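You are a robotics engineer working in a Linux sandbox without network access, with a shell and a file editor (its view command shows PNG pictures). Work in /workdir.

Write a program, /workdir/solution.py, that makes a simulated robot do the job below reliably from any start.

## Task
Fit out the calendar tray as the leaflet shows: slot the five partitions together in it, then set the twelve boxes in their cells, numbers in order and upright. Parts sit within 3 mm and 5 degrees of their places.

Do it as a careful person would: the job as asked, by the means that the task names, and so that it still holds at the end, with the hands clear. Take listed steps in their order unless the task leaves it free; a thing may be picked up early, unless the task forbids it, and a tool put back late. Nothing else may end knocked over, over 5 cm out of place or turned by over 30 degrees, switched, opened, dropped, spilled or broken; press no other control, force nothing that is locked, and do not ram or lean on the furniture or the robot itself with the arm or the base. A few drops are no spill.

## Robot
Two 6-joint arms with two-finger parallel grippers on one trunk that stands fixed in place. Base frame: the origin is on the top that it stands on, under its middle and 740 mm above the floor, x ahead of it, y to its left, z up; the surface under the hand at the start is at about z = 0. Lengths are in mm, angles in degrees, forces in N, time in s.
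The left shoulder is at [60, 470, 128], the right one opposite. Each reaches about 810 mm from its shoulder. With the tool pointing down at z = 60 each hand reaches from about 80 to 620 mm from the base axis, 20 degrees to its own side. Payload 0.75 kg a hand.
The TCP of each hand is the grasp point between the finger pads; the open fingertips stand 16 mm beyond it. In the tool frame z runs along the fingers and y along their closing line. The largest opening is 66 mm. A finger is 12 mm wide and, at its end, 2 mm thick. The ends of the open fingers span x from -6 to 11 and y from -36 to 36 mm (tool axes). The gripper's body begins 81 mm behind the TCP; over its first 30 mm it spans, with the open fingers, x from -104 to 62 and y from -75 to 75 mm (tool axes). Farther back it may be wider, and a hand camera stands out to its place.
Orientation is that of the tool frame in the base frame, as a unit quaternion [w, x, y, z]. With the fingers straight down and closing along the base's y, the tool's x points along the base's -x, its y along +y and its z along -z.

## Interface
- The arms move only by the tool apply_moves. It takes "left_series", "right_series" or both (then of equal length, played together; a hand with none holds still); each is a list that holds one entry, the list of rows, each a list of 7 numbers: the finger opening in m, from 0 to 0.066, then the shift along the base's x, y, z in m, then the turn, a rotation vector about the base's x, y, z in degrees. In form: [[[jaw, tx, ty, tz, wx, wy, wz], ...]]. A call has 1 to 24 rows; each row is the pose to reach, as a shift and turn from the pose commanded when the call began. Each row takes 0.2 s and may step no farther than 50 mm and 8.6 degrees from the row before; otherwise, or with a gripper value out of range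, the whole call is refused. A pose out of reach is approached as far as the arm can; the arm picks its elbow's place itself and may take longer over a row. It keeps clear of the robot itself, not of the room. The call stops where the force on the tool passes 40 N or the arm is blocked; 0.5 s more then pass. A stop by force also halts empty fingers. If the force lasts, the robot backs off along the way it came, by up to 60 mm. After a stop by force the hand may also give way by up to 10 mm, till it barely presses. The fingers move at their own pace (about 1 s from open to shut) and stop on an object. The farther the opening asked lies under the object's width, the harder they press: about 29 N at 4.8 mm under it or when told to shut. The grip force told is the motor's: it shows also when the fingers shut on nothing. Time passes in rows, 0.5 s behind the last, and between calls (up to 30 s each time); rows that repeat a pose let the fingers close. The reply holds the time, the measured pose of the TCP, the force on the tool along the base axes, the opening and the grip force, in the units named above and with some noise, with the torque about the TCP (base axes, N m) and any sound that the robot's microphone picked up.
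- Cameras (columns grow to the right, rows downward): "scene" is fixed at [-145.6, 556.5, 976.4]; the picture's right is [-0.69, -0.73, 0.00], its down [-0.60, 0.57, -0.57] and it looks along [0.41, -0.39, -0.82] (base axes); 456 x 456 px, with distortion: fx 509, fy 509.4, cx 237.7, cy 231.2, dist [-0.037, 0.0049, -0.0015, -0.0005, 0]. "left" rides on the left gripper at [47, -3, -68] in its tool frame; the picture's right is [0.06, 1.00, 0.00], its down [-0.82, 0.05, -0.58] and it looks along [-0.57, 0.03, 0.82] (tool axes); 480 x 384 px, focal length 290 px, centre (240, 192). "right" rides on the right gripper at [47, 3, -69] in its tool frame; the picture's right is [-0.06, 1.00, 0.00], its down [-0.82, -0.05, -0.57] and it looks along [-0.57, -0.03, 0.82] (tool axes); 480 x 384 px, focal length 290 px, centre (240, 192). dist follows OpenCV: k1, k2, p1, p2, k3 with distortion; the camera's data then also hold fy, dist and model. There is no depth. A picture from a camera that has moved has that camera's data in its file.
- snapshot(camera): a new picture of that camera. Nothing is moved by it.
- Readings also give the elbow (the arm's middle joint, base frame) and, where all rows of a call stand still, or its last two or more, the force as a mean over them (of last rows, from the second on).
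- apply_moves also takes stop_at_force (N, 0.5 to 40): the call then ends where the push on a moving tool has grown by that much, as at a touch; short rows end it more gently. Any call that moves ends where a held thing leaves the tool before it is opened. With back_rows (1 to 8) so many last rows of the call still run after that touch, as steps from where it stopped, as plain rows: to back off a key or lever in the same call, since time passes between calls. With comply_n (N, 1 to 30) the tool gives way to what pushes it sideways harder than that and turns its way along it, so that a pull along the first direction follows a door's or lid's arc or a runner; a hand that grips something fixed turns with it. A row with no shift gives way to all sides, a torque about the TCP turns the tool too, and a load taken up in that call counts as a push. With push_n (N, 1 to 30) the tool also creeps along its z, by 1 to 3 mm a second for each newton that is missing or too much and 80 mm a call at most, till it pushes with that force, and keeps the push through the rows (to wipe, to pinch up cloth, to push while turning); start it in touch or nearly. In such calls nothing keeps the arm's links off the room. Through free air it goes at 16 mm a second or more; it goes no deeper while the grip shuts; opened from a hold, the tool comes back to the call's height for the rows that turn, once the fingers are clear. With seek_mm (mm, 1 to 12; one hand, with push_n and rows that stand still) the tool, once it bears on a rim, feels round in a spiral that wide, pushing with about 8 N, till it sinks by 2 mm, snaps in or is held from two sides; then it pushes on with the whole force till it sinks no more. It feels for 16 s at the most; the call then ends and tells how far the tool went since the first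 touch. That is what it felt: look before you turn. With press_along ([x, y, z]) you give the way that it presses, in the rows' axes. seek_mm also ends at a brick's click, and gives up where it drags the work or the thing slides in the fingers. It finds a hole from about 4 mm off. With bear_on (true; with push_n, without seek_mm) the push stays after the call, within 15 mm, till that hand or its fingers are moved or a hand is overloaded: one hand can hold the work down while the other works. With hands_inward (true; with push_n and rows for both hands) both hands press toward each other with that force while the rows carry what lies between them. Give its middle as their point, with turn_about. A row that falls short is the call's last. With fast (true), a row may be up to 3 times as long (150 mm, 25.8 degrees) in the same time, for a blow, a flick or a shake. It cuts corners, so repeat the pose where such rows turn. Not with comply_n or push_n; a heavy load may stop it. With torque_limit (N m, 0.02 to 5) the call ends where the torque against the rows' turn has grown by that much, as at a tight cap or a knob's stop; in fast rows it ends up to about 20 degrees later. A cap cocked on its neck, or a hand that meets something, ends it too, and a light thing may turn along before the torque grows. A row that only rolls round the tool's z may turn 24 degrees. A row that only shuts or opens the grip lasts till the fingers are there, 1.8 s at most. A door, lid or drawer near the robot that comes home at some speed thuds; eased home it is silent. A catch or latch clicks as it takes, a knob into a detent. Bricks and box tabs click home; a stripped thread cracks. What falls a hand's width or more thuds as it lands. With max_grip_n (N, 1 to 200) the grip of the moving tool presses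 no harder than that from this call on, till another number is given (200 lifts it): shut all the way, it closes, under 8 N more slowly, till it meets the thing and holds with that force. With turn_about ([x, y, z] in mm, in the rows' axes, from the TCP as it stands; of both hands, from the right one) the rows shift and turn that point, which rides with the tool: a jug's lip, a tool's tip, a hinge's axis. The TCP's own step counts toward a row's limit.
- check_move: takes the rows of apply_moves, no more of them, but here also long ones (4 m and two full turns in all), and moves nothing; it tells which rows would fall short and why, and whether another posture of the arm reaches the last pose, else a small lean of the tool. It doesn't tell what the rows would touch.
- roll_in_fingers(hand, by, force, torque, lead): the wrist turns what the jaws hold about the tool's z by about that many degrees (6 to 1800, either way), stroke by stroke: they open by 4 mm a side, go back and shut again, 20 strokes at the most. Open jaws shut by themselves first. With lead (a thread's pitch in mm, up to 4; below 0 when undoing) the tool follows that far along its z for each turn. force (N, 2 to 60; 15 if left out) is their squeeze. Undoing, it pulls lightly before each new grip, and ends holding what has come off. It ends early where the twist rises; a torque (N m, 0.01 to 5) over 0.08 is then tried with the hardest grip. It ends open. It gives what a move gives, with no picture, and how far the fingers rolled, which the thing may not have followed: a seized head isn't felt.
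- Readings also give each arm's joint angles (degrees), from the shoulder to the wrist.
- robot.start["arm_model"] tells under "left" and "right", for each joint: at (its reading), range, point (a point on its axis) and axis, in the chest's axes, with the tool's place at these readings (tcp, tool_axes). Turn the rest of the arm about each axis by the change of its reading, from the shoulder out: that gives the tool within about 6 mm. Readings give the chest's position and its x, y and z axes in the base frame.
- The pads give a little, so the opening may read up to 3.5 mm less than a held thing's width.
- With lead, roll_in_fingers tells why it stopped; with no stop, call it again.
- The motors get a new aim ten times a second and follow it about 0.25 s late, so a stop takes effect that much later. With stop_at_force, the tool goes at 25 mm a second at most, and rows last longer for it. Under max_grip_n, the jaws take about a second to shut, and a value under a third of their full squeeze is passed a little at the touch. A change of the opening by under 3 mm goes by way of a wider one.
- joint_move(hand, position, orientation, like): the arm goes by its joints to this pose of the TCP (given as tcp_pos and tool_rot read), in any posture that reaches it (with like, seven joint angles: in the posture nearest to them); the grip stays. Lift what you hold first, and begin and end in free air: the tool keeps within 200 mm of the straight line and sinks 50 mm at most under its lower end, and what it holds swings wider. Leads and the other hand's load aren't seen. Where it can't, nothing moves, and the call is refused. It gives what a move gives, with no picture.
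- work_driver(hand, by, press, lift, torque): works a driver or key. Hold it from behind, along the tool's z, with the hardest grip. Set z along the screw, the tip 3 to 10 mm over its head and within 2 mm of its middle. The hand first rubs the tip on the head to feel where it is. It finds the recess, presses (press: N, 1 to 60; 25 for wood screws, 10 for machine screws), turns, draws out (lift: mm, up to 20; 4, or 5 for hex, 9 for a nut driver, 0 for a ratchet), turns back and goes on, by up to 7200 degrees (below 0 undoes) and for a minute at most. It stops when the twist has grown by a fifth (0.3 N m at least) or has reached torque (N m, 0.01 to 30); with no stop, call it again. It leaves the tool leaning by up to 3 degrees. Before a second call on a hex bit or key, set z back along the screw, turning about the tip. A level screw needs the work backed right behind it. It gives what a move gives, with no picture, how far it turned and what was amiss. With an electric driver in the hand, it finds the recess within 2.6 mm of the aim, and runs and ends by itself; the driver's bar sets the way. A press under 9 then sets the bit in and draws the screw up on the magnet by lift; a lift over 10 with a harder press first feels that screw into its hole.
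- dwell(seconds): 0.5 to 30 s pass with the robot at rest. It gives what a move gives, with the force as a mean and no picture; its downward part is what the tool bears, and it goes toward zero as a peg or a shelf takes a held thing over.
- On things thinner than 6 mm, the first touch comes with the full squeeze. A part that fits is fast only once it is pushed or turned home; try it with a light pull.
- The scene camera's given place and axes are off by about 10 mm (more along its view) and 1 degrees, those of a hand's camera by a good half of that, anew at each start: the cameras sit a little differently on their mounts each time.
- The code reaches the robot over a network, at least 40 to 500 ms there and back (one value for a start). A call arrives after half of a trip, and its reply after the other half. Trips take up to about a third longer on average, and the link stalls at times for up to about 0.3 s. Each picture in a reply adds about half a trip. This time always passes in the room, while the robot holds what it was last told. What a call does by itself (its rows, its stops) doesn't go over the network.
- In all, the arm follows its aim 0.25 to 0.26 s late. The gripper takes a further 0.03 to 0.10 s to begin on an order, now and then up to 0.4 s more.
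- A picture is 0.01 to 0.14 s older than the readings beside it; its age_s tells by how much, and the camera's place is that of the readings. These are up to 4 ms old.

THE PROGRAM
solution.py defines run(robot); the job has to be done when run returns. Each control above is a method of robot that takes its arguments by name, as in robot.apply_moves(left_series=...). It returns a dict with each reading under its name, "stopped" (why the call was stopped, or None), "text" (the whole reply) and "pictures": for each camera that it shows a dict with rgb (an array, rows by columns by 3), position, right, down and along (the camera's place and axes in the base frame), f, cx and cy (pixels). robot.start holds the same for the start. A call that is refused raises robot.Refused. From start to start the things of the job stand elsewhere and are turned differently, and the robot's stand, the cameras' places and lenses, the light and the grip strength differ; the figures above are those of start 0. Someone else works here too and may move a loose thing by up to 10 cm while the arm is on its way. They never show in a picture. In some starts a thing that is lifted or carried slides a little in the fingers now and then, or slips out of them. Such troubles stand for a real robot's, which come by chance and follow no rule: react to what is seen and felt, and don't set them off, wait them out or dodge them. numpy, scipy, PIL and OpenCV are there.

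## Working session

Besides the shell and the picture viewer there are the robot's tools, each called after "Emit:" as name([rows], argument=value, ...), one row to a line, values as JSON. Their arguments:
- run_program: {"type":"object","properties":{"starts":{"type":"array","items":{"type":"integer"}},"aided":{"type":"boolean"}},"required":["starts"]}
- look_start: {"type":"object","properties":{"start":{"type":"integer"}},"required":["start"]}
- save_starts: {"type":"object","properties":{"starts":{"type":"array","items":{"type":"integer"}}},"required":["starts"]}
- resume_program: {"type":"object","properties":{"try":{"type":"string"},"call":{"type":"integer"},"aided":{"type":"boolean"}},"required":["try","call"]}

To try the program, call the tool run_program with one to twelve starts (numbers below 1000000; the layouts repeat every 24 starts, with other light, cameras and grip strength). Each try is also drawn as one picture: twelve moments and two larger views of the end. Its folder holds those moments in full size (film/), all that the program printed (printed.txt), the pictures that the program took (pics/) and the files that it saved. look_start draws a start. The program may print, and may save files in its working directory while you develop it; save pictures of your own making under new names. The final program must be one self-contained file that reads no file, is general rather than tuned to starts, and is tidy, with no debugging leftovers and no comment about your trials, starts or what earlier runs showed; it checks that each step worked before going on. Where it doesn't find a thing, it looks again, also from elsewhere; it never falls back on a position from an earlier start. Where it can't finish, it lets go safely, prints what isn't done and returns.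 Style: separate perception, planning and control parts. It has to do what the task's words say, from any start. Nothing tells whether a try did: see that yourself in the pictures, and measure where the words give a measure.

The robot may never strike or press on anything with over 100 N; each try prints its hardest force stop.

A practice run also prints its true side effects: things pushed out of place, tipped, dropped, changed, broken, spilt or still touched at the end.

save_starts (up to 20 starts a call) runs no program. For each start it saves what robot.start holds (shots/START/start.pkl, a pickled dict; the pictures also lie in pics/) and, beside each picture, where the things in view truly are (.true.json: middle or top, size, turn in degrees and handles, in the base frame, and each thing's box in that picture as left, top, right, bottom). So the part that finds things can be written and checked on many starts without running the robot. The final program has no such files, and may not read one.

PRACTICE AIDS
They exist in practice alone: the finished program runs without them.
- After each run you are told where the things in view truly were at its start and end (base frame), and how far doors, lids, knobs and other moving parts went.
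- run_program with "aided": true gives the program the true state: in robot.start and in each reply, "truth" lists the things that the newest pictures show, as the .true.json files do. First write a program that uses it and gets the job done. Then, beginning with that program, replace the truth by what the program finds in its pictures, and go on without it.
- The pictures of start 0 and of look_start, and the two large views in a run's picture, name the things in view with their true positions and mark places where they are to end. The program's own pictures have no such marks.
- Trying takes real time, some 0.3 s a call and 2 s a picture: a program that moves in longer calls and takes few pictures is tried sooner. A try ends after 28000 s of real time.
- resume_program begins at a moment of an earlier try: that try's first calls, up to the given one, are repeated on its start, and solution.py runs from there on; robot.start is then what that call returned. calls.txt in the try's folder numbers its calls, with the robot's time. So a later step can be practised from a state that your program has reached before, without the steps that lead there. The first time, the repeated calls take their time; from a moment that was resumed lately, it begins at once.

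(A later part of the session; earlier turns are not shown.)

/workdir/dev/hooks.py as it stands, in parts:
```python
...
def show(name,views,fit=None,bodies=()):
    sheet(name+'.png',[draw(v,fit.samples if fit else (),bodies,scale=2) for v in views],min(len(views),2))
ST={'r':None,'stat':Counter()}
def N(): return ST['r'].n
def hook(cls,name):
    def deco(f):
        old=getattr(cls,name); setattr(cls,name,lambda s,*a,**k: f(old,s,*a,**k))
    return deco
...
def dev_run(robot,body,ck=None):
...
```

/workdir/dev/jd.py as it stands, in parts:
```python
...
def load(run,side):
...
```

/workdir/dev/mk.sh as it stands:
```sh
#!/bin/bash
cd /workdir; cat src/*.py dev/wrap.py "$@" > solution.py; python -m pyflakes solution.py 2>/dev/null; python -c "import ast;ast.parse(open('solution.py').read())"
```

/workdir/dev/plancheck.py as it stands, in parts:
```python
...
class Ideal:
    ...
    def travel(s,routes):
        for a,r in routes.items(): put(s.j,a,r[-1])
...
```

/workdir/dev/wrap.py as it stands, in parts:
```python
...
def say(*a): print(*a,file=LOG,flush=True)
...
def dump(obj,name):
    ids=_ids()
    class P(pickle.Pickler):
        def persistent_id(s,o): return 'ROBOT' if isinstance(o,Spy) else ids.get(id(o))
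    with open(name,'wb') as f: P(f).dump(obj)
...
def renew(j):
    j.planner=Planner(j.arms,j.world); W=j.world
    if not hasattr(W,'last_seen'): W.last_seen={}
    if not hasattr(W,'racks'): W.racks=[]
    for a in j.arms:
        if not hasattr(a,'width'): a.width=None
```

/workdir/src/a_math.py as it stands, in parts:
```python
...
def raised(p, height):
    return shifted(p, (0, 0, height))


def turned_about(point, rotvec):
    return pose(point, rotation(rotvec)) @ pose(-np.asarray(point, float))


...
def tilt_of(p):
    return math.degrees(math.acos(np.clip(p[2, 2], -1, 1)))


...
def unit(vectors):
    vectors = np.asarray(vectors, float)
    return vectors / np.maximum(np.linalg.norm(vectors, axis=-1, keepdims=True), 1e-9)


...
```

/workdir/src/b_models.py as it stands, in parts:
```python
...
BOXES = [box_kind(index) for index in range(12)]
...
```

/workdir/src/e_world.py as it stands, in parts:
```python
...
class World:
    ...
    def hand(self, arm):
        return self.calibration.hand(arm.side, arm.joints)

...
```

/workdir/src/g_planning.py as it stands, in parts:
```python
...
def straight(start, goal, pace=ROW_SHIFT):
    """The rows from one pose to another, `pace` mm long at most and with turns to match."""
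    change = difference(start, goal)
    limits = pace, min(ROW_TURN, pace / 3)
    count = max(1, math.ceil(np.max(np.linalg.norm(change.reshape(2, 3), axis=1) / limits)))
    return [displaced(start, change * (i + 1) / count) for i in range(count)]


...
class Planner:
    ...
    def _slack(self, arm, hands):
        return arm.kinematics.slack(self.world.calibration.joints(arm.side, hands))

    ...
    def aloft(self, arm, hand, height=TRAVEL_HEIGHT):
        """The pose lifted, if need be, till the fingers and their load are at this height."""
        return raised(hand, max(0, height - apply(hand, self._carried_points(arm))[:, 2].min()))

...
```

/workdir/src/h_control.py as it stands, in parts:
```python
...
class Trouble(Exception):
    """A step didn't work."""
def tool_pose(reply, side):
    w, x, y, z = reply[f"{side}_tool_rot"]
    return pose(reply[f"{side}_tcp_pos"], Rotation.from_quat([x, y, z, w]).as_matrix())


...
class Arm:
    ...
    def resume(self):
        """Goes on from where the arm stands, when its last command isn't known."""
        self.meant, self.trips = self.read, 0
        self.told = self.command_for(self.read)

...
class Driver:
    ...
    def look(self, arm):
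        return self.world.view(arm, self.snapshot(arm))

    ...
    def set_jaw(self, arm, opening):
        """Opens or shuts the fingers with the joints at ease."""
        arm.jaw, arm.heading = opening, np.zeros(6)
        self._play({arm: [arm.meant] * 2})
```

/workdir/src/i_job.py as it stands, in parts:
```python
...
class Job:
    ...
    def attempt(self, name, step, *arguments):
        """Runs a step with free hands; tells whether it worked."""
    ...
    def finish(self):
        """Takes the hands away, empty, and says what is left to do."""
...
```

```bash
cd /workdir; grep -n -A22 '^== \[35[0-9]\]' runs/022_start104/dev.txt | cut -c1-170 | head -40; echo; grep -A24 '^== \[46[0-9]\]' runs/022_start106/dev.txt | cut -c1-170| head -40; grep -c . runs/022_start104/calls.txt; sed -n 362,368p runs/022_start104/calls.txt | cut -c1-200
```

```text
297:== [355] box 5 left from [154.78  -4.33] 0 to [322.69  52.26] seat grip [-0.66  5.28 55.9 ] lean 5
298-   [356] r at [ 246.6 -347.   243.3] miss [-0.27  0.86  2.67 -0.31  0.32  0.15] F [3 3 3] 66.3
299-   [357] l at [152.   -5.1  94.5] miss [ 0.75  2.08 -0.42  0.14 -0.37  0.06] F [0 1 2] 65.5
300-  [358] refine box 5 True [-0.39  0.17  0.57 -0.41  0.15 -0.14]
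301-   [359] l at [151.5  -7.2  79. ] miss [ 0.46 -0.71 -2.53  0.34 -0.11 -0.18] F [ 0 -2  2] 31.4
302-   [360] l at [151.8  -6.4  71.9] miss [ 0.77 -0.    1.36  0.08 -0.2   0.2 ] F [ 0 -2  3] 31.4
303-   [361] l at [152.2  -6.2  60.9] miss [ 1.17  0.12  0.35 -0.05 -0.03 -0.23] F [ 0 -1  2] 31.4
304-   [362] l at [152.6  -6.5  53.5] miss [ 1.58 -0.24 -0.06 -0.3  -0.11  0.12] F [ 0 -1  3] 31.4
305-   [363] l at [152.7  -6.6  53.5] miss [ 1.68 -0.34 -0.06 -0.3  -0.11  0.12] F [0 5 1] 12.6
306-   [364] l at [153.8  -8.2  64.3] miss [ 1.09 -1.52  0.81 -0.59 -0.17  0.08] F [ 1  0 -4] 12.6
307-   [365] l at [153.1  -8.7  91.2] miss [ 0.38 -1.81  1.73 -0.44 -0.14  0.02] F [ 0  0 -3] 12.6
308-   [366] STOPPED stopped in row 17 (left hand): the held thing left the tool; the commanded pose is now the measured one
309-   [366] text: stopped in row 17 (left hand): the held thing left the tool; the commanded pose is now the measured one
310-   [366] l at [323.7  47.6 137.8] miss [0. 0. 0. 0. 0. 0.] F [ 2 -5  2] 0.0 rel [ 0.76  1.92 71.    5.46 -5.74  0.31]
311-[366] TROUBLE box 5 the move was stopped: stopped in row 17 (left hand): the held thing left the tool; the commanded pose is now the measured one
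312-   [367] l at [323.7  46.6 140.3] miss [ 0.   -1.    2.5  -0.02 -0.13 -0.  ] F [ 0  1 -4] 32.0
313-   [368] l at [323.1  44.3 160.2] miss [-0.68 -2.29  9.9  -0.83 -0.62 -0.36] F [ 0  0 -4] 32.0
314-   [369] l at [322.7  44.5 187.3] miss [-1.28 -2.05 10.98 -1.08 -0.56 -0.57] F [ 0 -1 -3] 32.0
315-   [371] l at [256.  346.9 251.4] miss [-0.45 -1.2  11.93  0.17  0.77 -0.13] F [ 4 -3  3] 32.0
316-   [372] r at [158.8 -72.2 151.7] miss [ 1.91  1.4  -1.47 -0.99 -0.57 -0.05] F [0 0 3] 66.3
317-  [373] refine box 7 True [ 0.82 -0.24  0.44 -0.05 -0.13  0.06]
318-  [373] update: gone ['box 5'] new []
319-  [373] recognise box 5 -> box 5 False [0. 0. 0. 0. 0. 0.]

== [468] box 9 right from [ 450.4  -501.86] 101 to [277.8    5.15] seat grip [ 3.72  9.66 55.9 ] lean 5
   [471] r at [ 434.7 -504.2   97. ] miss [-0.24 -0.87 -0.61 -0.59  0.08 -0.08] F [1 0 2] 65.9
  [472] refine box 9 True [-0.33 -0.38 -0.19 -0.2   0.52  0.11]
   [473] r at [ 435.  -501.7   84.6] miss [-0.14  1.28 -0.42 -0.53  0.23 -0.15] F [1 0 4] 32.0
   [474] r at [ 435.  -503.    73.8] miss [-0.11 -0.19 -0.22 -0.12 -0.29  0.36] F [1 0 3] 32.0
   [475] r at [ 434.9 -503.    63.1] miss [-0.17 -0.35 -0.92  0.19  0.   -0.15] F [1 0 3] 32.0
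   [476] r at [ 434.6 -503.9   57.3] miss [-0.45 -1.36  0.28 -0.1   0.02 -0.36] F [0 0 2] 32.0
   [477] r at [ 434.6 -503.6   56.7] miss [-0.45 -1.06 -0.32 -0.2   0.09 -0.11] F [0 0 1] 12.0
   [478] r at [ 434.9 -504.    65. ] miss [ 0.27 -0.24 -1.7  -0.15  0.12 -0.03] F [ 0  0 -4] 12.0
   [479] r at [ 434.7 -504.2   91.6] miss [-0.01 -0.05 -1.11 -0.27 -0.03 -0.12] F [-1 -1 -5] 12.0
   [481] STOPPED stopped in row 5 (right hand): the held thing left the tool; the commanded pose is now the measured one
   [481] text: stopped in row 5 (right hand): the held thing left the tool; the commanded pose is now the measured one
   [481] r at [ 390.9 -120.2  139.1] miss [0. 0. 0. 0. 0. 0.] F [5 4 2] 0.1 rel [123.42 112.82  74.42  10.27  -1.18  46.93]
[481] TROUBLE box 9 the move was stopped: stopped in row 5 (right hand): the held thing left the tool; the commanded pose is now the measured one
   [482] r at [ 391.7 -121.7  142.3] miss [ 0.8  -1.5   3.2   0.15 -0.29  0.34] F [ 2  1 -4] 31.9
   [483] r at [ 393.7 -124.5  166.2] miss [ 1.91 -2.79 13.9   1.03 -1.07  0.01] F [ 0  1 -4] 31.9
   [484] r at [ 394.8 -123.5  192.4] miss [ 2.81 -1.78 14.1   1.01 -1.17  0.33] F [ 0 -2 -4] 31.9
   [486] r at [ 523.3 -493.4  179.6] miss [ 3.43 -2.44 16.5  -1.24  0.52  0.53] F [12  0  3] 66.0
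  [487] refine box 11 True [-0.4  -1.78  0.65 -0.11  0.46  0.4 ]
  [487] update: gone ['box 9'] new []
  [487] recognise box 9 -> box 9 False [0. 0. 0. 0. 0. 0.]
   [490] l at [298.7 187.2 280.8] miss [ 1.7  -0.82  1.24 -0.63 -0.75 -0.12] F [ 2 -4  3] 65.7
   [490] r at [ 302.5 -197.6  281.5] miss [-0.52 -2.65  0.35  0.22  0.77 -1.31] F [4 6 4] 66.0
   [493] l at [337.1 166.6 281. ] miss [ 0.07 -1.63  1.73 -0.21 -0.84 -0.11] F [ 4 -6  5] 65.7
   [493] r at [ 339.5 -175.9  287. ] miss [-1.92 -1.48  4.34  1.94  0.56 -0.  ] F [3 5 4] 66.0
2651
362 824.1 s apply_moves
363 825.6 s apply_moves
364 827.4 s apply_moves
365 829.5 s apply_moves
366 833.9 s apply_moves
367 835.4 s apply_moves
368 837.2 s apply_moves
```

```bash
cd /workdir; cat >> dev/hooks.py <<'E'
def true_of(kind):
    t=ST['r'].truth; NUM='one two three four five six seven eight nine ten eleven twelve'.split()
    if not kind.is_box: return ''
    for x in (t if isinstance(t,list) else []):
        if x['name'].endswith('box') and NUM[BOXES.index(kind)] in x['name'].split(): return (np.round(x['centre']).astype(int).tolist(),x.get('yaw'),x.get('tilt'))
    return 'unseen'
@hook(World,'add_fallen')
def _(old,s,views,kind,near):
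    t0=time.process_time(); dump((N(),s,views,kind,near),f'fallen{N()}.pkl')
    p=old(s,views,kind,near); q=p or ST.get('best')
    say(f'  [{N()}] FALLEN',kind.name,'near',near,len(views),'views ->',p is not None,q.middle,'tilt',round(tilt_of(q.pose)),'agree',round(q.agreement,2),'merit',round(q.merit),'true',true_of(kind),'cpu',round(time.process_time()-t0,1))
    show(f'{N()}fallen',views,None,[q]); return p
_idf=identify_fallen
def identify_fallen(*a):
    ST['best']=p=_idf(*a); return p
@hook(Job,'search')
def _(old,s,kind,attempt):
    say(f'  [{N()}] SEARCH',kind.name,attempt,s.world.last_seen.get(kind)); ST['stat']['search']+=1; old(s,kind,attempt)
@hook(World,'evidences')
def _(old,s,views,kind):
    e=old(s,views,kind); dump((N(),s,views,kind),f'evid{N()}.pkl'); return e
@hook(Planner,'righting')
def _(old,s,part):
    t0=time.process_time(); m=old(s,part); say(f'  [{N()}] RIGHTING',m is not None,'cpu',round(time.process_time()-t0,1)); return m
E
cat > dev/e13.py <<'E'
# resumes right after a box has slipped out
CK={104:(8,4,'left',366),106:(12,8,'right',481)}
def body(j):
    s=int(os.getcwd().split('start')[1].split('_')[0]); _,k,side,ST['r'].n=CK[s]; renew(j); W=j.world
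    for a in j.arms: a.read,a.opening=tool_pose(j.driver.robot.start,a.side),j.driver.robot.start[a.side+'_opening']; a.resume()
    arm=[a for a in j.arms if a.side==side][0]; part=[p for p in W.parts if p.kind is BOXES[k]][0]
    arm.load,arm.width,arm.source,arm.jaw=part,14,(part.pose,None),0
    for _ in range(3):
        if j.attempt(part.kind.name,j.fill,BOXES[k]): break
def run(robot):
    s=int(os.getcwd().split('start')[1].split('_')[0]); dev_run(robot,body,f'022_start{s}/ck{CK[s][0]}.pkl')
E
dev/mk.sh dev/hooks.py dev/e13.py; python - <<'E'
import pickle
L=pickle.load(open('/workdir/runs/022_start104/log.pkl','rb'))
for n,k,r in L[370:376]:
    if r.get('truth'): print(type(r['truth']), r['truth'][0]); break
E
```

```text
<class 'list'> {'name': 'long partition', 'centre': [301.0, -31.0, 26.0], 'size': [218.0, 3.0, 32.0], 'yaw': 90.0, 'tilt': 0, 'foot_top_z': [10.0, 42.0]}
```

Emit:
resume_program(try="022_start104", call=366, aided=true)

```text
start 104: the program ran to its end; ended at 924 s after 40 calls; force stops 0; side effects: none; picture: runs/026_start104/film.png
truly, at the start (base frame, mm): long partition middle [478.0, 289.0, 21.0], turned -93.0 degrees; long partition middle [514.0, 287.0, 21.0], turned -93.0 degrees; short partition middle [420.0, -283.0, 21.0], turned -94.0 degrees; short partition middle [456.0, -285.0, 21.0], turned -94.0 degrees; short partition middle [491.0, -288.0, 21.0], turned -94.0 degrees; number one box middle [469.0, -67.0, 26.0], turned -19.0 degrees; number two box middle [210.0, 282.0, 26.0], turned -35.0 degrees; number three box middle [281.0, -458.0, 26.0], turned 16.0 degrees; number four box middle [323.0, -292.0, 26.0], turned 50.0 degrees; number five box middle [157.0, -2.0, 26.0], turned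 -1.0 degrees; number six box middle [406.0, -471.0, 26.0], turned -107.0 degrees; number seven box middle [89.0, 105.0, 26.0], turned -19.0 degrees; number eight box middle [470.0, 51.0, 26.0], turned 86.0 degrees; number nine box middle [186.0, -205.0, 26.0], turned -106.0 degrees; number ten box middle [385.0, 436.0, 26.0], turned -33.0 degrees; number eleven box middle [630.0, -287.0, 26.0], turned -167.0 degrees
truly, at the end (base frame, mm): long partition middle [301.0, -30.0, 26.0], turned 90.0 degrees; long partition middle [348.0, -31.0, 26.0], turned 90.0 degrees; short partition middle [325.0, 28.0, 26.0], turned 180.0 degrees; short partition middle [324.0, -31.0, 26.0], turned 180.0 degrees; short partition middle [324.0, -90.0, 26.0], turned 180.0 degrees; number one box middle [375.0, 53.0, 36.0], turned -90.0 degrees; number two box middle [375.0, -1.0, 36.0], turned -90.0 degrees; number three box middle [375.0, -61.0, 36.0], turned -90.0 degrees; number four box middle [374.0, -114.0, 36.0], turned -90.0 degrees; number five box middle [324.0, 53.0, 36.0], turned -90.0 degrees; number six box middle [406.0, -471.0, 26.0], turned -107.0 degrees; number seven box middle [89.0, 105.0, 26.0], turned -19.0 degrees; number eight box middle [470.0, 51.0, 26.0], turned 86.0 degrees; number nine box middle [186.0, -205.0, 26.0], turned -106.0 degrees; number ten box middle [385.0, 436.0, 26.0], turned -33.0 degrees; number eleven box middle [630.0, -287.0, 26.0], turned -167.0 degrees
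free 7 calls 406 cpu 3 {'B0+': 1}
```

Emit:
resume_program(try="022_start106", call=481, aided=true)

```text
start 106: the program ran to its end; ended at 1182 s after 98 calls; force stops 0; side effects: none; picture: runs/027_start106/film.png
truly, at the start (base frame, mm): long partition middle [458.0, 244.0, 21.0], turned -102.0 degrees; long partition middle [493.0, 237.0, 21.0], turned -102.0 degrees; short partition middle [427.0, -367.0, 21.0], turned -89.0 degrees; short partition middle [463.0, -366.0, 21.0], turned -89.0 degrees; short partition middle [499.0, -366.0, 21.0], turned -89.0 degrees; number one box middle [136.0, -211.0, 26.0], turned 28.0 degrees; number two box middle [231.0, 152.0, 26.0], turned 61.0 degrees; number three box middle [176.0, -375.0, 26.0], turned 162.0 degrees; number four box middle [202.0, -511.0, 26.0], turned -118.0 degrees; number five box middle [341.0, 152.0, 26.0], turned -155.0 degrees; number six box middle [287.0, -582.0, 26.0], turned -135.0 degrees; number seven box middle [351.0, 344.0, 26.0], turned -17.0 degrees; number eight box middle [163.0, -38.0, 26.0], turned -10.0 degrees; number nine box middle [445.0, -504.0, 26.0], turned 100.0 degrees; number ten box middle [259.0, 309.0, 26.0], turned 91.0 degrees; number eleven box middle [487.0, -586.0, 26.0], turned 68.0 degrees
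truly, at the end (base frame, mm): long partition middle [301.0, -80.0, 26.0], turned 90.0 degrees; long partition middle [348.0, -80.0, 26.0], turned 90.0 degrees; short partition middle [324.0, -81.0, 26.0], turned 180.0 degrees; short partition middle [324.0, -22.0, 26.0], turned 180.0 degrees; short partition middle [324.0, -140.0, 26.0], turned 180.0 degrees; number one box middle [375.0, 3.0, 36.0], turned -90.0 degrees; number two box middle [375.0, -51.0, 36.0], turned -90.0 degrees; number three box middle [375.0, -111.0, 36.0], turned -90.0 degrees; number four box middle [375.0, -165.0, 36.0], turned -90.0 degrees; number five box middle [325.0, 3.0, 36.0], turned -90.0 degrees; number six box middle [326.0, -52.0, 36.0], turned -90.0 degrees; number seven box middle [325.0, -111.0, 36.0], turned -90.0 degrees; number eight box middle [323.0, -164.0, 36.0], turned -90.0 degrees; number nine box middle [273.0, 3.0, 36.0], turned -90.0 degrees; number ten box middle [259.0, 309.0, 26.0], turned 91.0 degrees; number twelve box middle [207.0, 435.0, 26.0], turned 38.0 degrees
free 3 calls 579 cpu 16 {'B0+': 1, 'search': 2, 'unsure': 4}
```

```bash
cd /workdir; grep -v ' at \[' runs/026_start104/dev.txt | cut -c1-200; echo; grep -v ' at \[' runs/027_start106/dev.txt | cut -c1-200; ls runs/026_start104 runs/027_start106
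```

```text
  [369] follow 3.0 [  0.9   75.89   1.   114.03] slid [  0.14   5.19  -1.78   5.12  -3.38 -21.13] rel [ -0.95   6.46  51.99   5.18  -3.47 -21.08]
  [380] recognise box 5 -> box 5 True [ 0.17 -1.23 -0.31  0.17  0.07 -0.18]
== [380] box 5 left from [155.6   -5.67] -1 to [322.69  52.26] seat grip [-0.66  5.28 52.  ] w 14.0 lean 5 tilt 0 -> 0
  [383] refine box 5 True [-0.03  1.29 -0.05  0.    0.12 -0.07]
  [395] follow 3.0 [  0.87  67.29   0.98  98.93   0.93  35.72   0.94 143.07] slid [ 0.92 -0.52 -0.08  0.03 -0.12 -0.14] rel [ 0.12  0.67 61.37  5.19 -5.4   0.  ]
  [406] seated box 5 2 [  0.99  57.46   0.99 130.47   0.83   5.12   0.94 141.23] rel [-0.07 -0.85 -0.52 -0.85  0.06 -0.19] sits True

  [485] follow 3.0 [  0.05 124.33   0.     0.  ] slid [-3.73 -1.58  2.81 -0.54 -1.59  0.79] rel [-2.31 -0.03 61.52 -0.36 -1.84  0.7 ]
  [485] follow 7.0 [  0.2  120.54   0.     0.  ] slid [-7.95  0.58  7.23  1.28  8.49 16.89] rel [-6.55  2.12 65.93  1.44  8.21 16.82]
  [485] follow 7.15 [  0.21 111.41   0.     0.  ] slid [-12.97  -2.95   5.42  -1.96  16.72  12.77] rel [-11.57  -1.4   64.09  -1.79  16.45  12.7 ]
  [485] follow 6.85 [  0.01 102.81   0.     0.  ] slid [-7.9  -5.06 -6.27 -3.72 -4.    0.28] rel [-6.45 -3.48 52.42 -3.53 -4.25  0.18]
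  [497] SEARCH box 9 0 [137.52  71.06  30.  ]
  [509] update: gone [] new []
  [521] FALLEN box 9 near [134.  74.  42.] 4 views -> True [139.98  76.25  22.41] tilt 92 agree 0.94 merit 8659 true ([134, 83, 22], 112.0, 90) cpu 6.0
  [521] RIGHTING True cpu 0.0
== [521] box 9 left from [147.41  60.42] -63 to [194.99 100.64] table grip [-6.29  0.   24.6 ] w 48.0 lean 32 tilt 92 -> 30
  [523] refine box 9 True [-2.96  2.24 -1.51 -0.03 -0.13  6.82]
  [542] SEARCH box 9 1 [194.99 100.64  30.  ]
  [551] update: gone [] new [('box 9', 195, 96, -156, 0.97)]
  [554] recognise box 9 -> box 9 True [-1.45  0.38  0.45  0.31  0.02  0.04]
== [554] box 9 left from [196.94  96.34] -156 to [277.8    5.15] seat grip [-3.55 10.29 52.  ] w 14.0 lean 5 tilt 0 -> 0
  [556] refine box 9 True [ 0.56 -1.33 -0.59  0.21 -0.42  0.11]
  [568] follow 3.0 [  0.69  84.68   0.84  55.21   0.7   51.29   0.94 116.83] slid [ 1.03  1.    2.3  -0.48 -1.04 -3.32] rel [-0.7   2.29 62.51  4.34 -5.21 -3.61]
  [579] seated box 9 2 [  0.56  78.61   0.98  86.8    0.89   8.     0.95 118.25] rel [ 0.1   0.51 -0.08  1.95  0.08 -0.4 ] sits True
  [579] seated box 9 6 [  0.63  58.75   0.98  99.66   0.88  13.66   0.95 123.04] rel [-0.08  0.4  -1.05  3.5  -0.13 -1.73] sits True
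runs/026_start104:
calls.txt
ck9.pkl
dev.txt
film
film.png
log.pkl
pics
printed.txt
solution.py

runs/027_start106:
485follow3.png
485follow7.png
521fallen.png
579seated2.png
calls.txt
ck13.pkl
dev.txt
evid509.pkl
evid521.pkl
fallen521.pkl
film
film.png
log.pkl
pics
printed.txt
solution.py
```

View /workdir/runs/027_start106/521fallen.png

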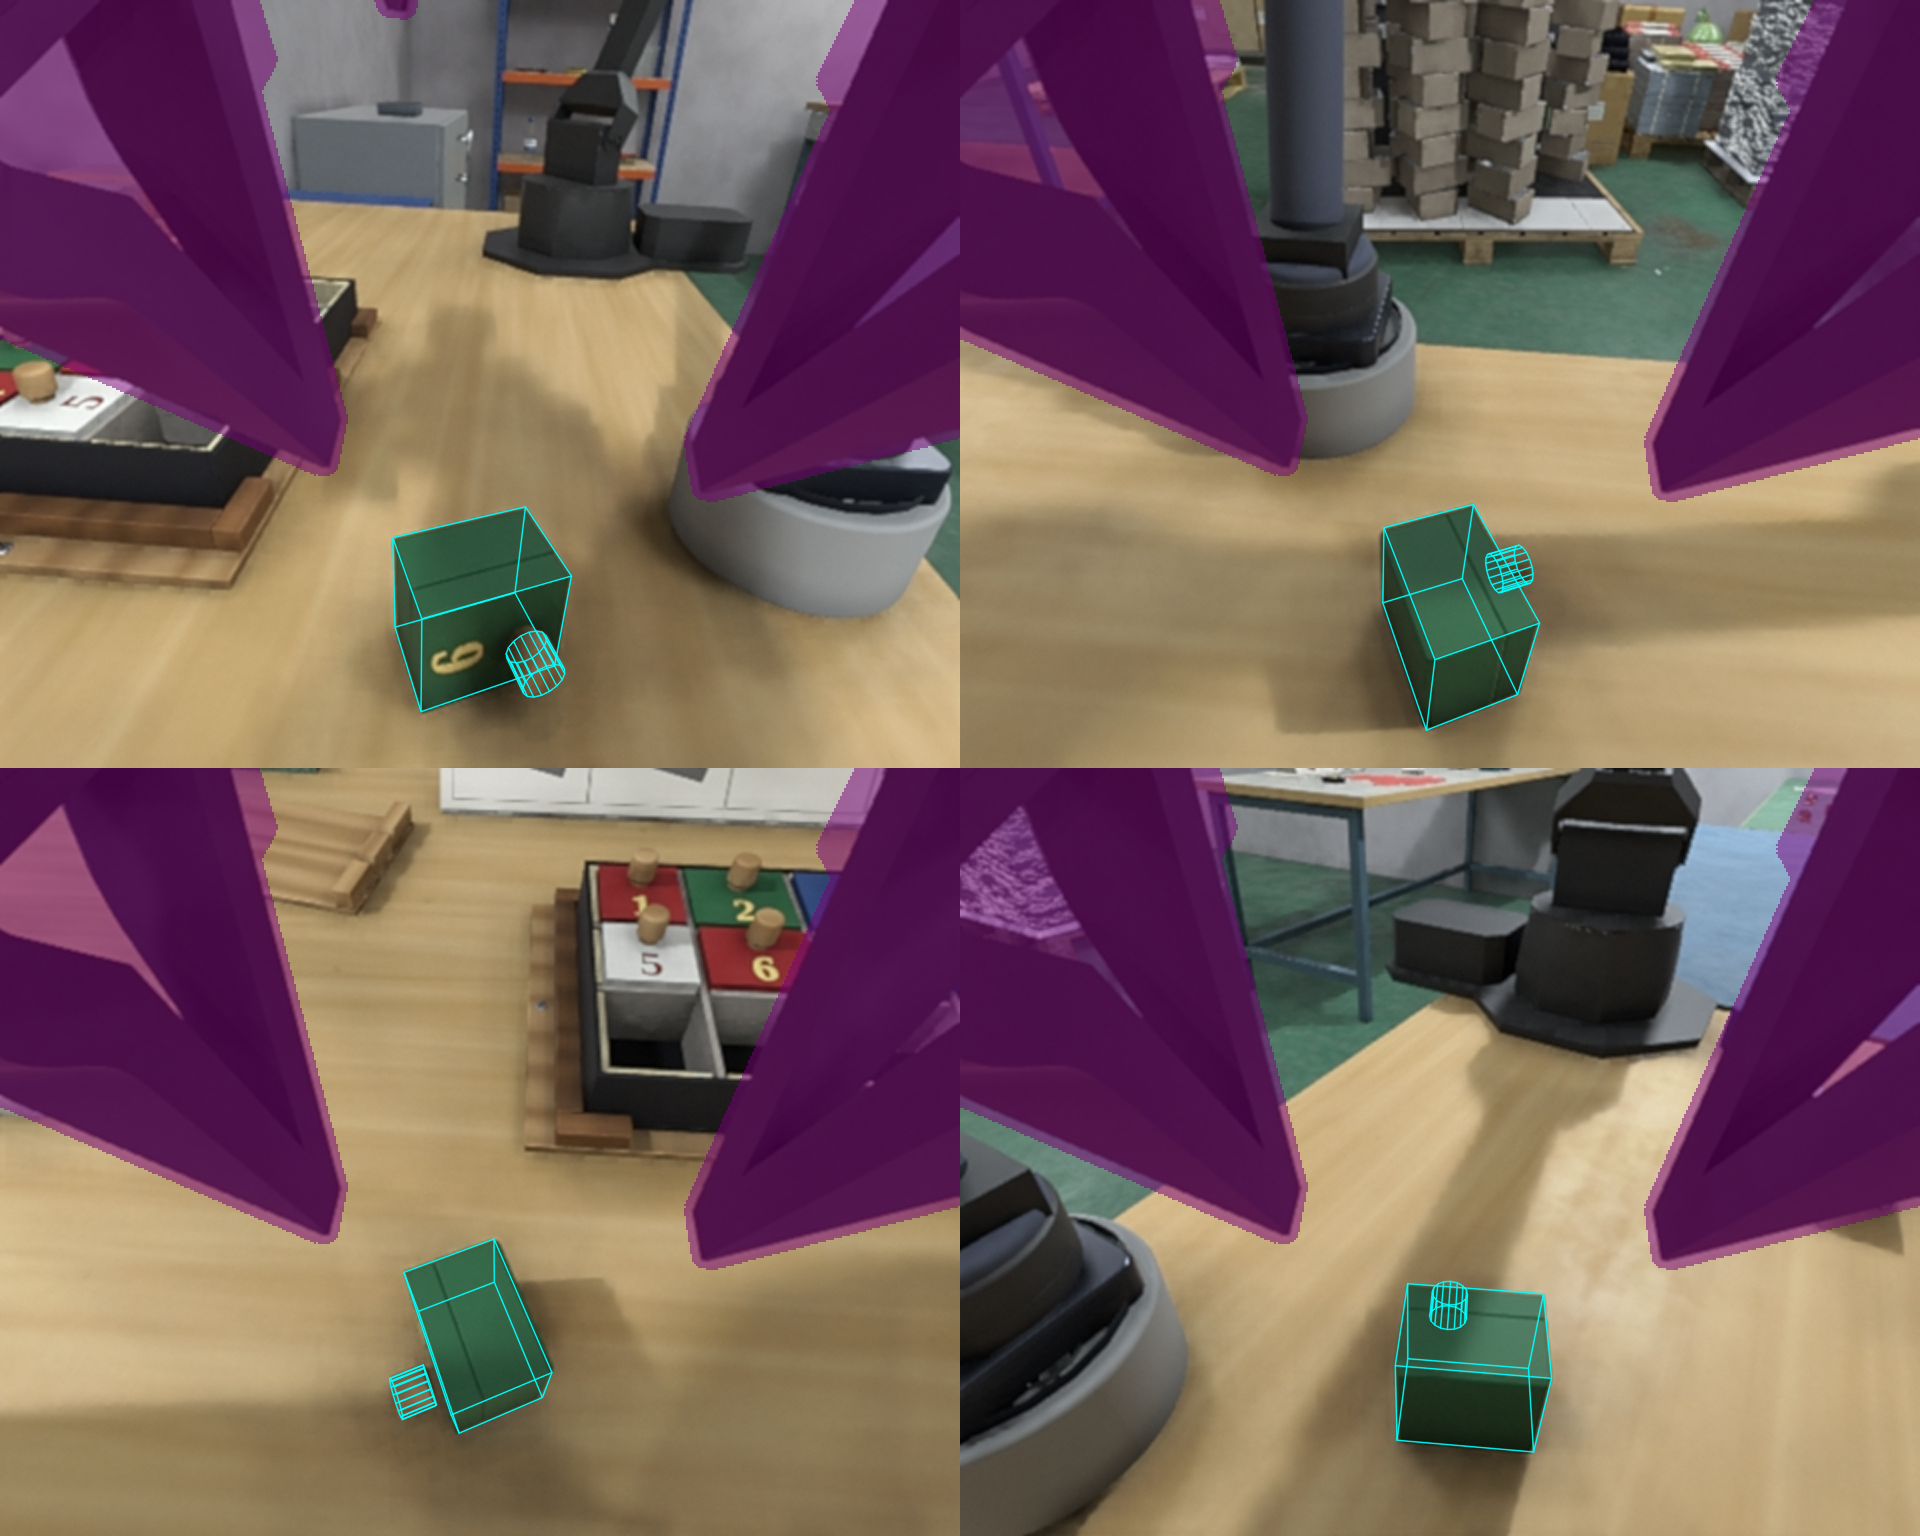

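```bash
cd /workdir; head -32 runs/027_start106/dev.txt | cut -c1-170; sed -n '/RIGHTING/,/SEARCH/p' runs/027_start106/dev.txt | cut -c1-170
```

```text
   [483] r at [ 431.5 -505.2  108.2] miss [ -1.84  -0.6  -27.96   1.96  -0.91   0.29] F [1 1 3] 12.3 rel [ 0.67  0.15 52.62 -1.34 -1.57 -0.  ]
   [484] r at [ 431.7 -503.9  115. ] miss [-1.56  0.41  3.81  0.15  0.19 -0.06] F [ 1 -1  2] 12.3 rel [ 0.95  1.41 58.79  0.15 -0.19 -0.02]
  [485] follow 3.0 [  0.05 124.33   0.     0.  ] slid [-3.73 -1.58  2.81 -0.54 -1.59  0.79] rel [-2.31 -0.03 61.52 -0.36 -1.84  0.7 ]
  [485] follow 7.0 [  0.2  120.54   0.     0.  ] slid [-7.95  0.58  7.23  1.28  8.49 16.89] rel [-6.55  2.12 65.93  1.44  8.21 16.82]
  [485] follow 7.15 [  0.21 111.41   0.     0.  ] slid [-12.97  -2.95   5.42  -1.96  16.72  12.77] rel [-11.57  -1.4   64.09  -1.79  16.45  12.7 ]
  [485] follow 6.85 [  0.01 102.81   0.     0.  ] slid [-7.9  -5.06 -6.27 -3.72 -4.    0.28] rel [-6.45 -3.48 52.42 -3.53 -4.25  0.18]
   [487] r at [132.   69.5 138.7] miss [ 0.45  1.21  2.85  0.23 -0.16  0.07] F [ 0 12  2] 12.3 rel [622.11 197.78  83.46  -0.03  -0.45   0.01]
   [488] r at [131.8  66.4 109.1] miss [-0.01 -1.73 -4.75 -0.34 -0.14  0.17] F [1 5 2] 12.3 rel [618.83 199.12  53.8    0.12   0.11   0.03]
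   [489] r at [130.8  68.2  99.4] miss [-1.12  0.16  0.55 -0.06  0.11  0.17] F [0 2 3] 12.3 rel [621.18 200.01  44.13   0.3   -0.22   0.09]
   [490] r at [130.9  69.3  88.1] miss [-1.09  1.34  4.24  0.29  0.03  0.19] F [ 1 14  1] 12.3 rel [622.64 199.64  32.87   0.15  -0.54   0.13]
   [491] r at [131.1  67.6  73.9] miss [-0.92 -0.32 -1.96  0.03  0.06  0.27] F [1 6 2] 12.3 rel [620.79 199.93  18.64   0.23  -0.3    0.15]
   [492] r at [131.2  68.3  68.7] miss [-0.84  0.42  0.84  0.19  0.09  0.29] F [-1  3  3] 12.3 rel [621.66 199.71  13.45   0.23  -0.46   0.2 ]
   [493] r at [131.2  69.3  60.4] miss [-0.86  1.46  0.54  0.12 -0.01  0.23] F [0 3 3] 12.3 rel [622.57 199.48   5.15   0.15  -0.38   0.15]
   [494] r at [131.2  70.9  56.1] miss [-0.87  3.1   4.24  0.55 -0.01  0.08] F [0 0 6] 12.4 rel [624.55 199.1    0.9    0.07  -0.78   0.01]
   [495] r at [131.8  73.9  64.1] miss [ 0.6   3.    8.    0.51 -0.06 -0.07] F [ -2 -12  -2] 30.2
   [496] r at [133.2  74.7  76.7] miss [ 1.42  0.75  2.6   0.09 -0.06  0.03] F [ 0 -1 -4] 30.2
   [497] r at [132.6  73.3  94.6] miss [ 0.94 -0.79 -5.5  -0.25  0.01  0.02] F [ -1 -11  -3] 30.2
  [497] SEARCH box 9 0 [137.52  71.06  30.  ]
   [498] r at [ 248.5 -355.7  240.6] miss [-1.74  1.72  1.25 -3.78 -0.57 -0.11] F [4 4 3] 30.2
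   [499] l at [130.2 182.9 236.3] miss [-0.89  3.93  2.37 -0.65  0.41 -0.14] F [0 0 3] 66.3
   [501] l at [242.6  71.1 247.2] miss [-1.22 -0.95 13.15  0.13 -0.88 -0.13] F [ 3 -5  4] 66.3
   [504] l at [112.9  65.8 208.7] miss [-0.23 -1.52 -1.54 -0.01 -0.62 -0.1 ] F [ 1 -8  3] 66.3
   [508] l at [150.3  41.2 259. ] miss [ 0.21  0.37  0.74  0.82 -0.38  0.28] F [ 1 -8  5] 66.3
  [509] update: gone [] new []
   [512] l at [130.4 130.  134.8] miss [ 1.75 -0.96 -3.96 -0.21  0.63 -0.04] F [1 1 2] 66.3
   [514] l at [170.4  75.5 145.5] miss [-0.93  0.64 -2.3   1.05  0.73 -0.16] F [0 0 2] 66.3
   [517] l at [129.7  68.3 152.4] miss [ 1.81 -1.88 -2.21 -0.31 -0.96 -0.03] F [ 1 -1  3] 66.3
   [520] l at [148.6  36.1 148.1] miss [-1.27 -1.14  1.11  0.79 -0.06  0.45] F [0 0 2] 66.3
  [521] FALLEN box 9 near [134.  74.  42.] 4 views -> True [139.98  76.25  22.41] tilt 92 agree 0.94 merit 8659 true ([134, 83, 22], 112.0, 90) cpu 6.0
  [521] RIGHTING True cpu 0.0
== [521] box 9 left from [147.41  60.42] -63 to [194.99 100.64] table grip [-6.29  0.   24.6 ] w 48.0 lean 32 tilt 92 -> 30
   [522] l at [134.7  83.   92.8] miss [-0.39  0.65 -3.17  0.77  0.3   0.39] F [ 0 -1  3] 66.3
  [521] RIGHTING True cpu 0.0
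== [521] box 9 left from [147.41  60.42] -63 to [194.99 100.64] table grip [-6.29  0.   24.6 ] w 48.0 lean 32 tilt 92 -> 30
   [522] l at [134.7  83.   92.8] miss [-0.39  0.65 -3.17  0.77  0.3   0.39] F [ 0 -1  3] 66.3
  [523] refine box 9 True [-2.96  2.24 -1.51 -0.03 -0.13  6.82]
   [524] l at [141.1  81.9  85. ] miss [ 0.63 -0.95 -1.03  0.4   0.07  0.59] F [ 0 -2  3] 66.3
   [525] l at [138.3  82.8  73.4] miss [-0.94  0.53  0.33  0.3  -0.25  0.05] F [ 0 -2  4] 66.3
   [526] l at [137.4  82.4  50.2] miss [ 0.23  1.09 -0.93  0.35 -0.08  0.02] F [ 1 -1  3] 66.3
   [527] l at [133.2  79.1  30.4] miss [-2.11 -1.34 -0.78  0.16  0.29 -0.3 ] F [ 0 -1  4] 66.3
   [528] l at [133.7  79.2  30.4] miss [-1.61 -1.24 -0.78  0.02  0.08 -0.31] F [2 0 0] 46.2
   [529] l at [132.8  79.2  38.9] miss [-0.76  0.06 -1.54  0.04  0.15 -0.29] F [ 0  1 -6] 45.9
   [530] l at [133.1  78.3  65.3] miss [-0.11 -0.7  -1.23  0.13  0.1   0.05] F [ 0  0 -5] 45.9
   [532] l at [188.1  93.2 115.9] miss [ 0.63  0.01 -0.47 -0.61  0.78 -0.7 ] F [ 1 -1  2] 46.0
   [533] l at [188.9  92.7  94.2] miss [ 1.31 -0.47 -0.08 -0.37  0.78 -0.33] F [0 1 3] 46.0
   [534] l at [186.5  93.4  78.7] miss [-1.17  0.23 -0.52 -0.18  0.1  -0.38] F [1 0 3] 46.0
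   [535] l at [187.4  93.1  63.6] miss [-0.36 -0.07 -0.54 -0.12 -0.18 -0.02] F [0 0 2] 46.0
   [536] l at [186.9  92.8  56.5] miss [-0.9  -0.37  0.4  -0.15  0.06 -0.3 ] F [ 1 -2  3] 46.0
   [537] l at [187.1  92.3  48.7] miss [-0.75 -0.88  0.64 -0.23  0.05 -0.18] F [ 1 -1  2] 46.0
   [538] l at [187.2  92.6  40.5] miss [-0.7  -0.59  0.48 -0.15  0.05 -0.36] F [ 2 -2  3] 46.0
   [539] l at [187.5  93.   34.4] miss [-0.44 -0.2   2.42 -0.44  0.12 -0.41] F [2 0 7] 45.8
   [540] l at [187.8  93.3  34. ] miss [ 0.3   0.3  -0.4   0.01 -0.14 -0.13] F [ 1 -1 -2] 63.6
   [541] l at [187.2  93.   43.7] miss [-0.54 -0.29 -0.35 -0.3   0.16 -0.01] F [ 0  0 -3] 63.6
   [542] l at [187.8  92.3  70.1] miss [ 0.21 -0.97 -0.08 -0.3   0.21  0.02] F [ 0  0 -5] 63.6
  [542] SEARCH box 9 1 [194.99 100.64  30.  ]
```

```bash
cd /workdir; cat > dev/e14.py <<'E'
# the whole job, but some boxes are let go on their way, to try the recovery
START=int(os.getcwd().split('start')[1].split('_')[0]); RNG=np.random.default_rng(START); DROPPED=set()
CHOSEN={BOXES[i] for i in RNG.choice(12,5,replace=False)}
@hook(Job,'place')
def _(old,s,arm,target,seat):
    k=arm.load.kind
    if k in CHOSEN and k not in DROPPED:
        DROPPED.add(k); ST['stat']['drops']+=1
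        route=s.planner.route(arm,s.planner.aloft(arm,raised(target,60)@arm.grip))
        if route:
            cut=len(route) if RNG.random()<.45 else int(len(route)*RNG.uniform(.4,.95))+1
            route=route[:cut]; end=route[-1]
            if RNG.random()<.6:
                tilted=turned_about(end[:3,3],unit(np.r_[RNG.normal(size=2),0])*RNG.uniform(15,35))@raised(end,10)
                if s.planner._slack(arm,tilted)>3: route+=straight(end,tilted)
            s.driver.travel({arm:route}); s.driver.set_jaw(arm,40); s.driver.set_jaw(arm,0); s.driver.look(arm)
            say(f'[{N()}] DROPPED',k.name,'at',s.world.hand(arm)[:3,3],'true',true_of(k))
            raise Trouble('dropped on purpose')
    old(s,arm,target,seat)
_print=print
def print(*a):
    if 'on purpose' not in str(a[0]) and ST['stat']['prints']<6 or str(a[0]).startswith(('free','Not','The')): ST['stat']['prints']+=1; _print(*a)
def body(j):
    j.ROUNDS,j.TRIES_A_KIND,j.TRIES_A_SEARCH=1,3,5
    try: j.run()
    finally: j.finish()
def run(robot): dev_run(robot,body)
E
dev/mk.sh dev/hooks.py dev/e14.py
```

```text
(no output)
```

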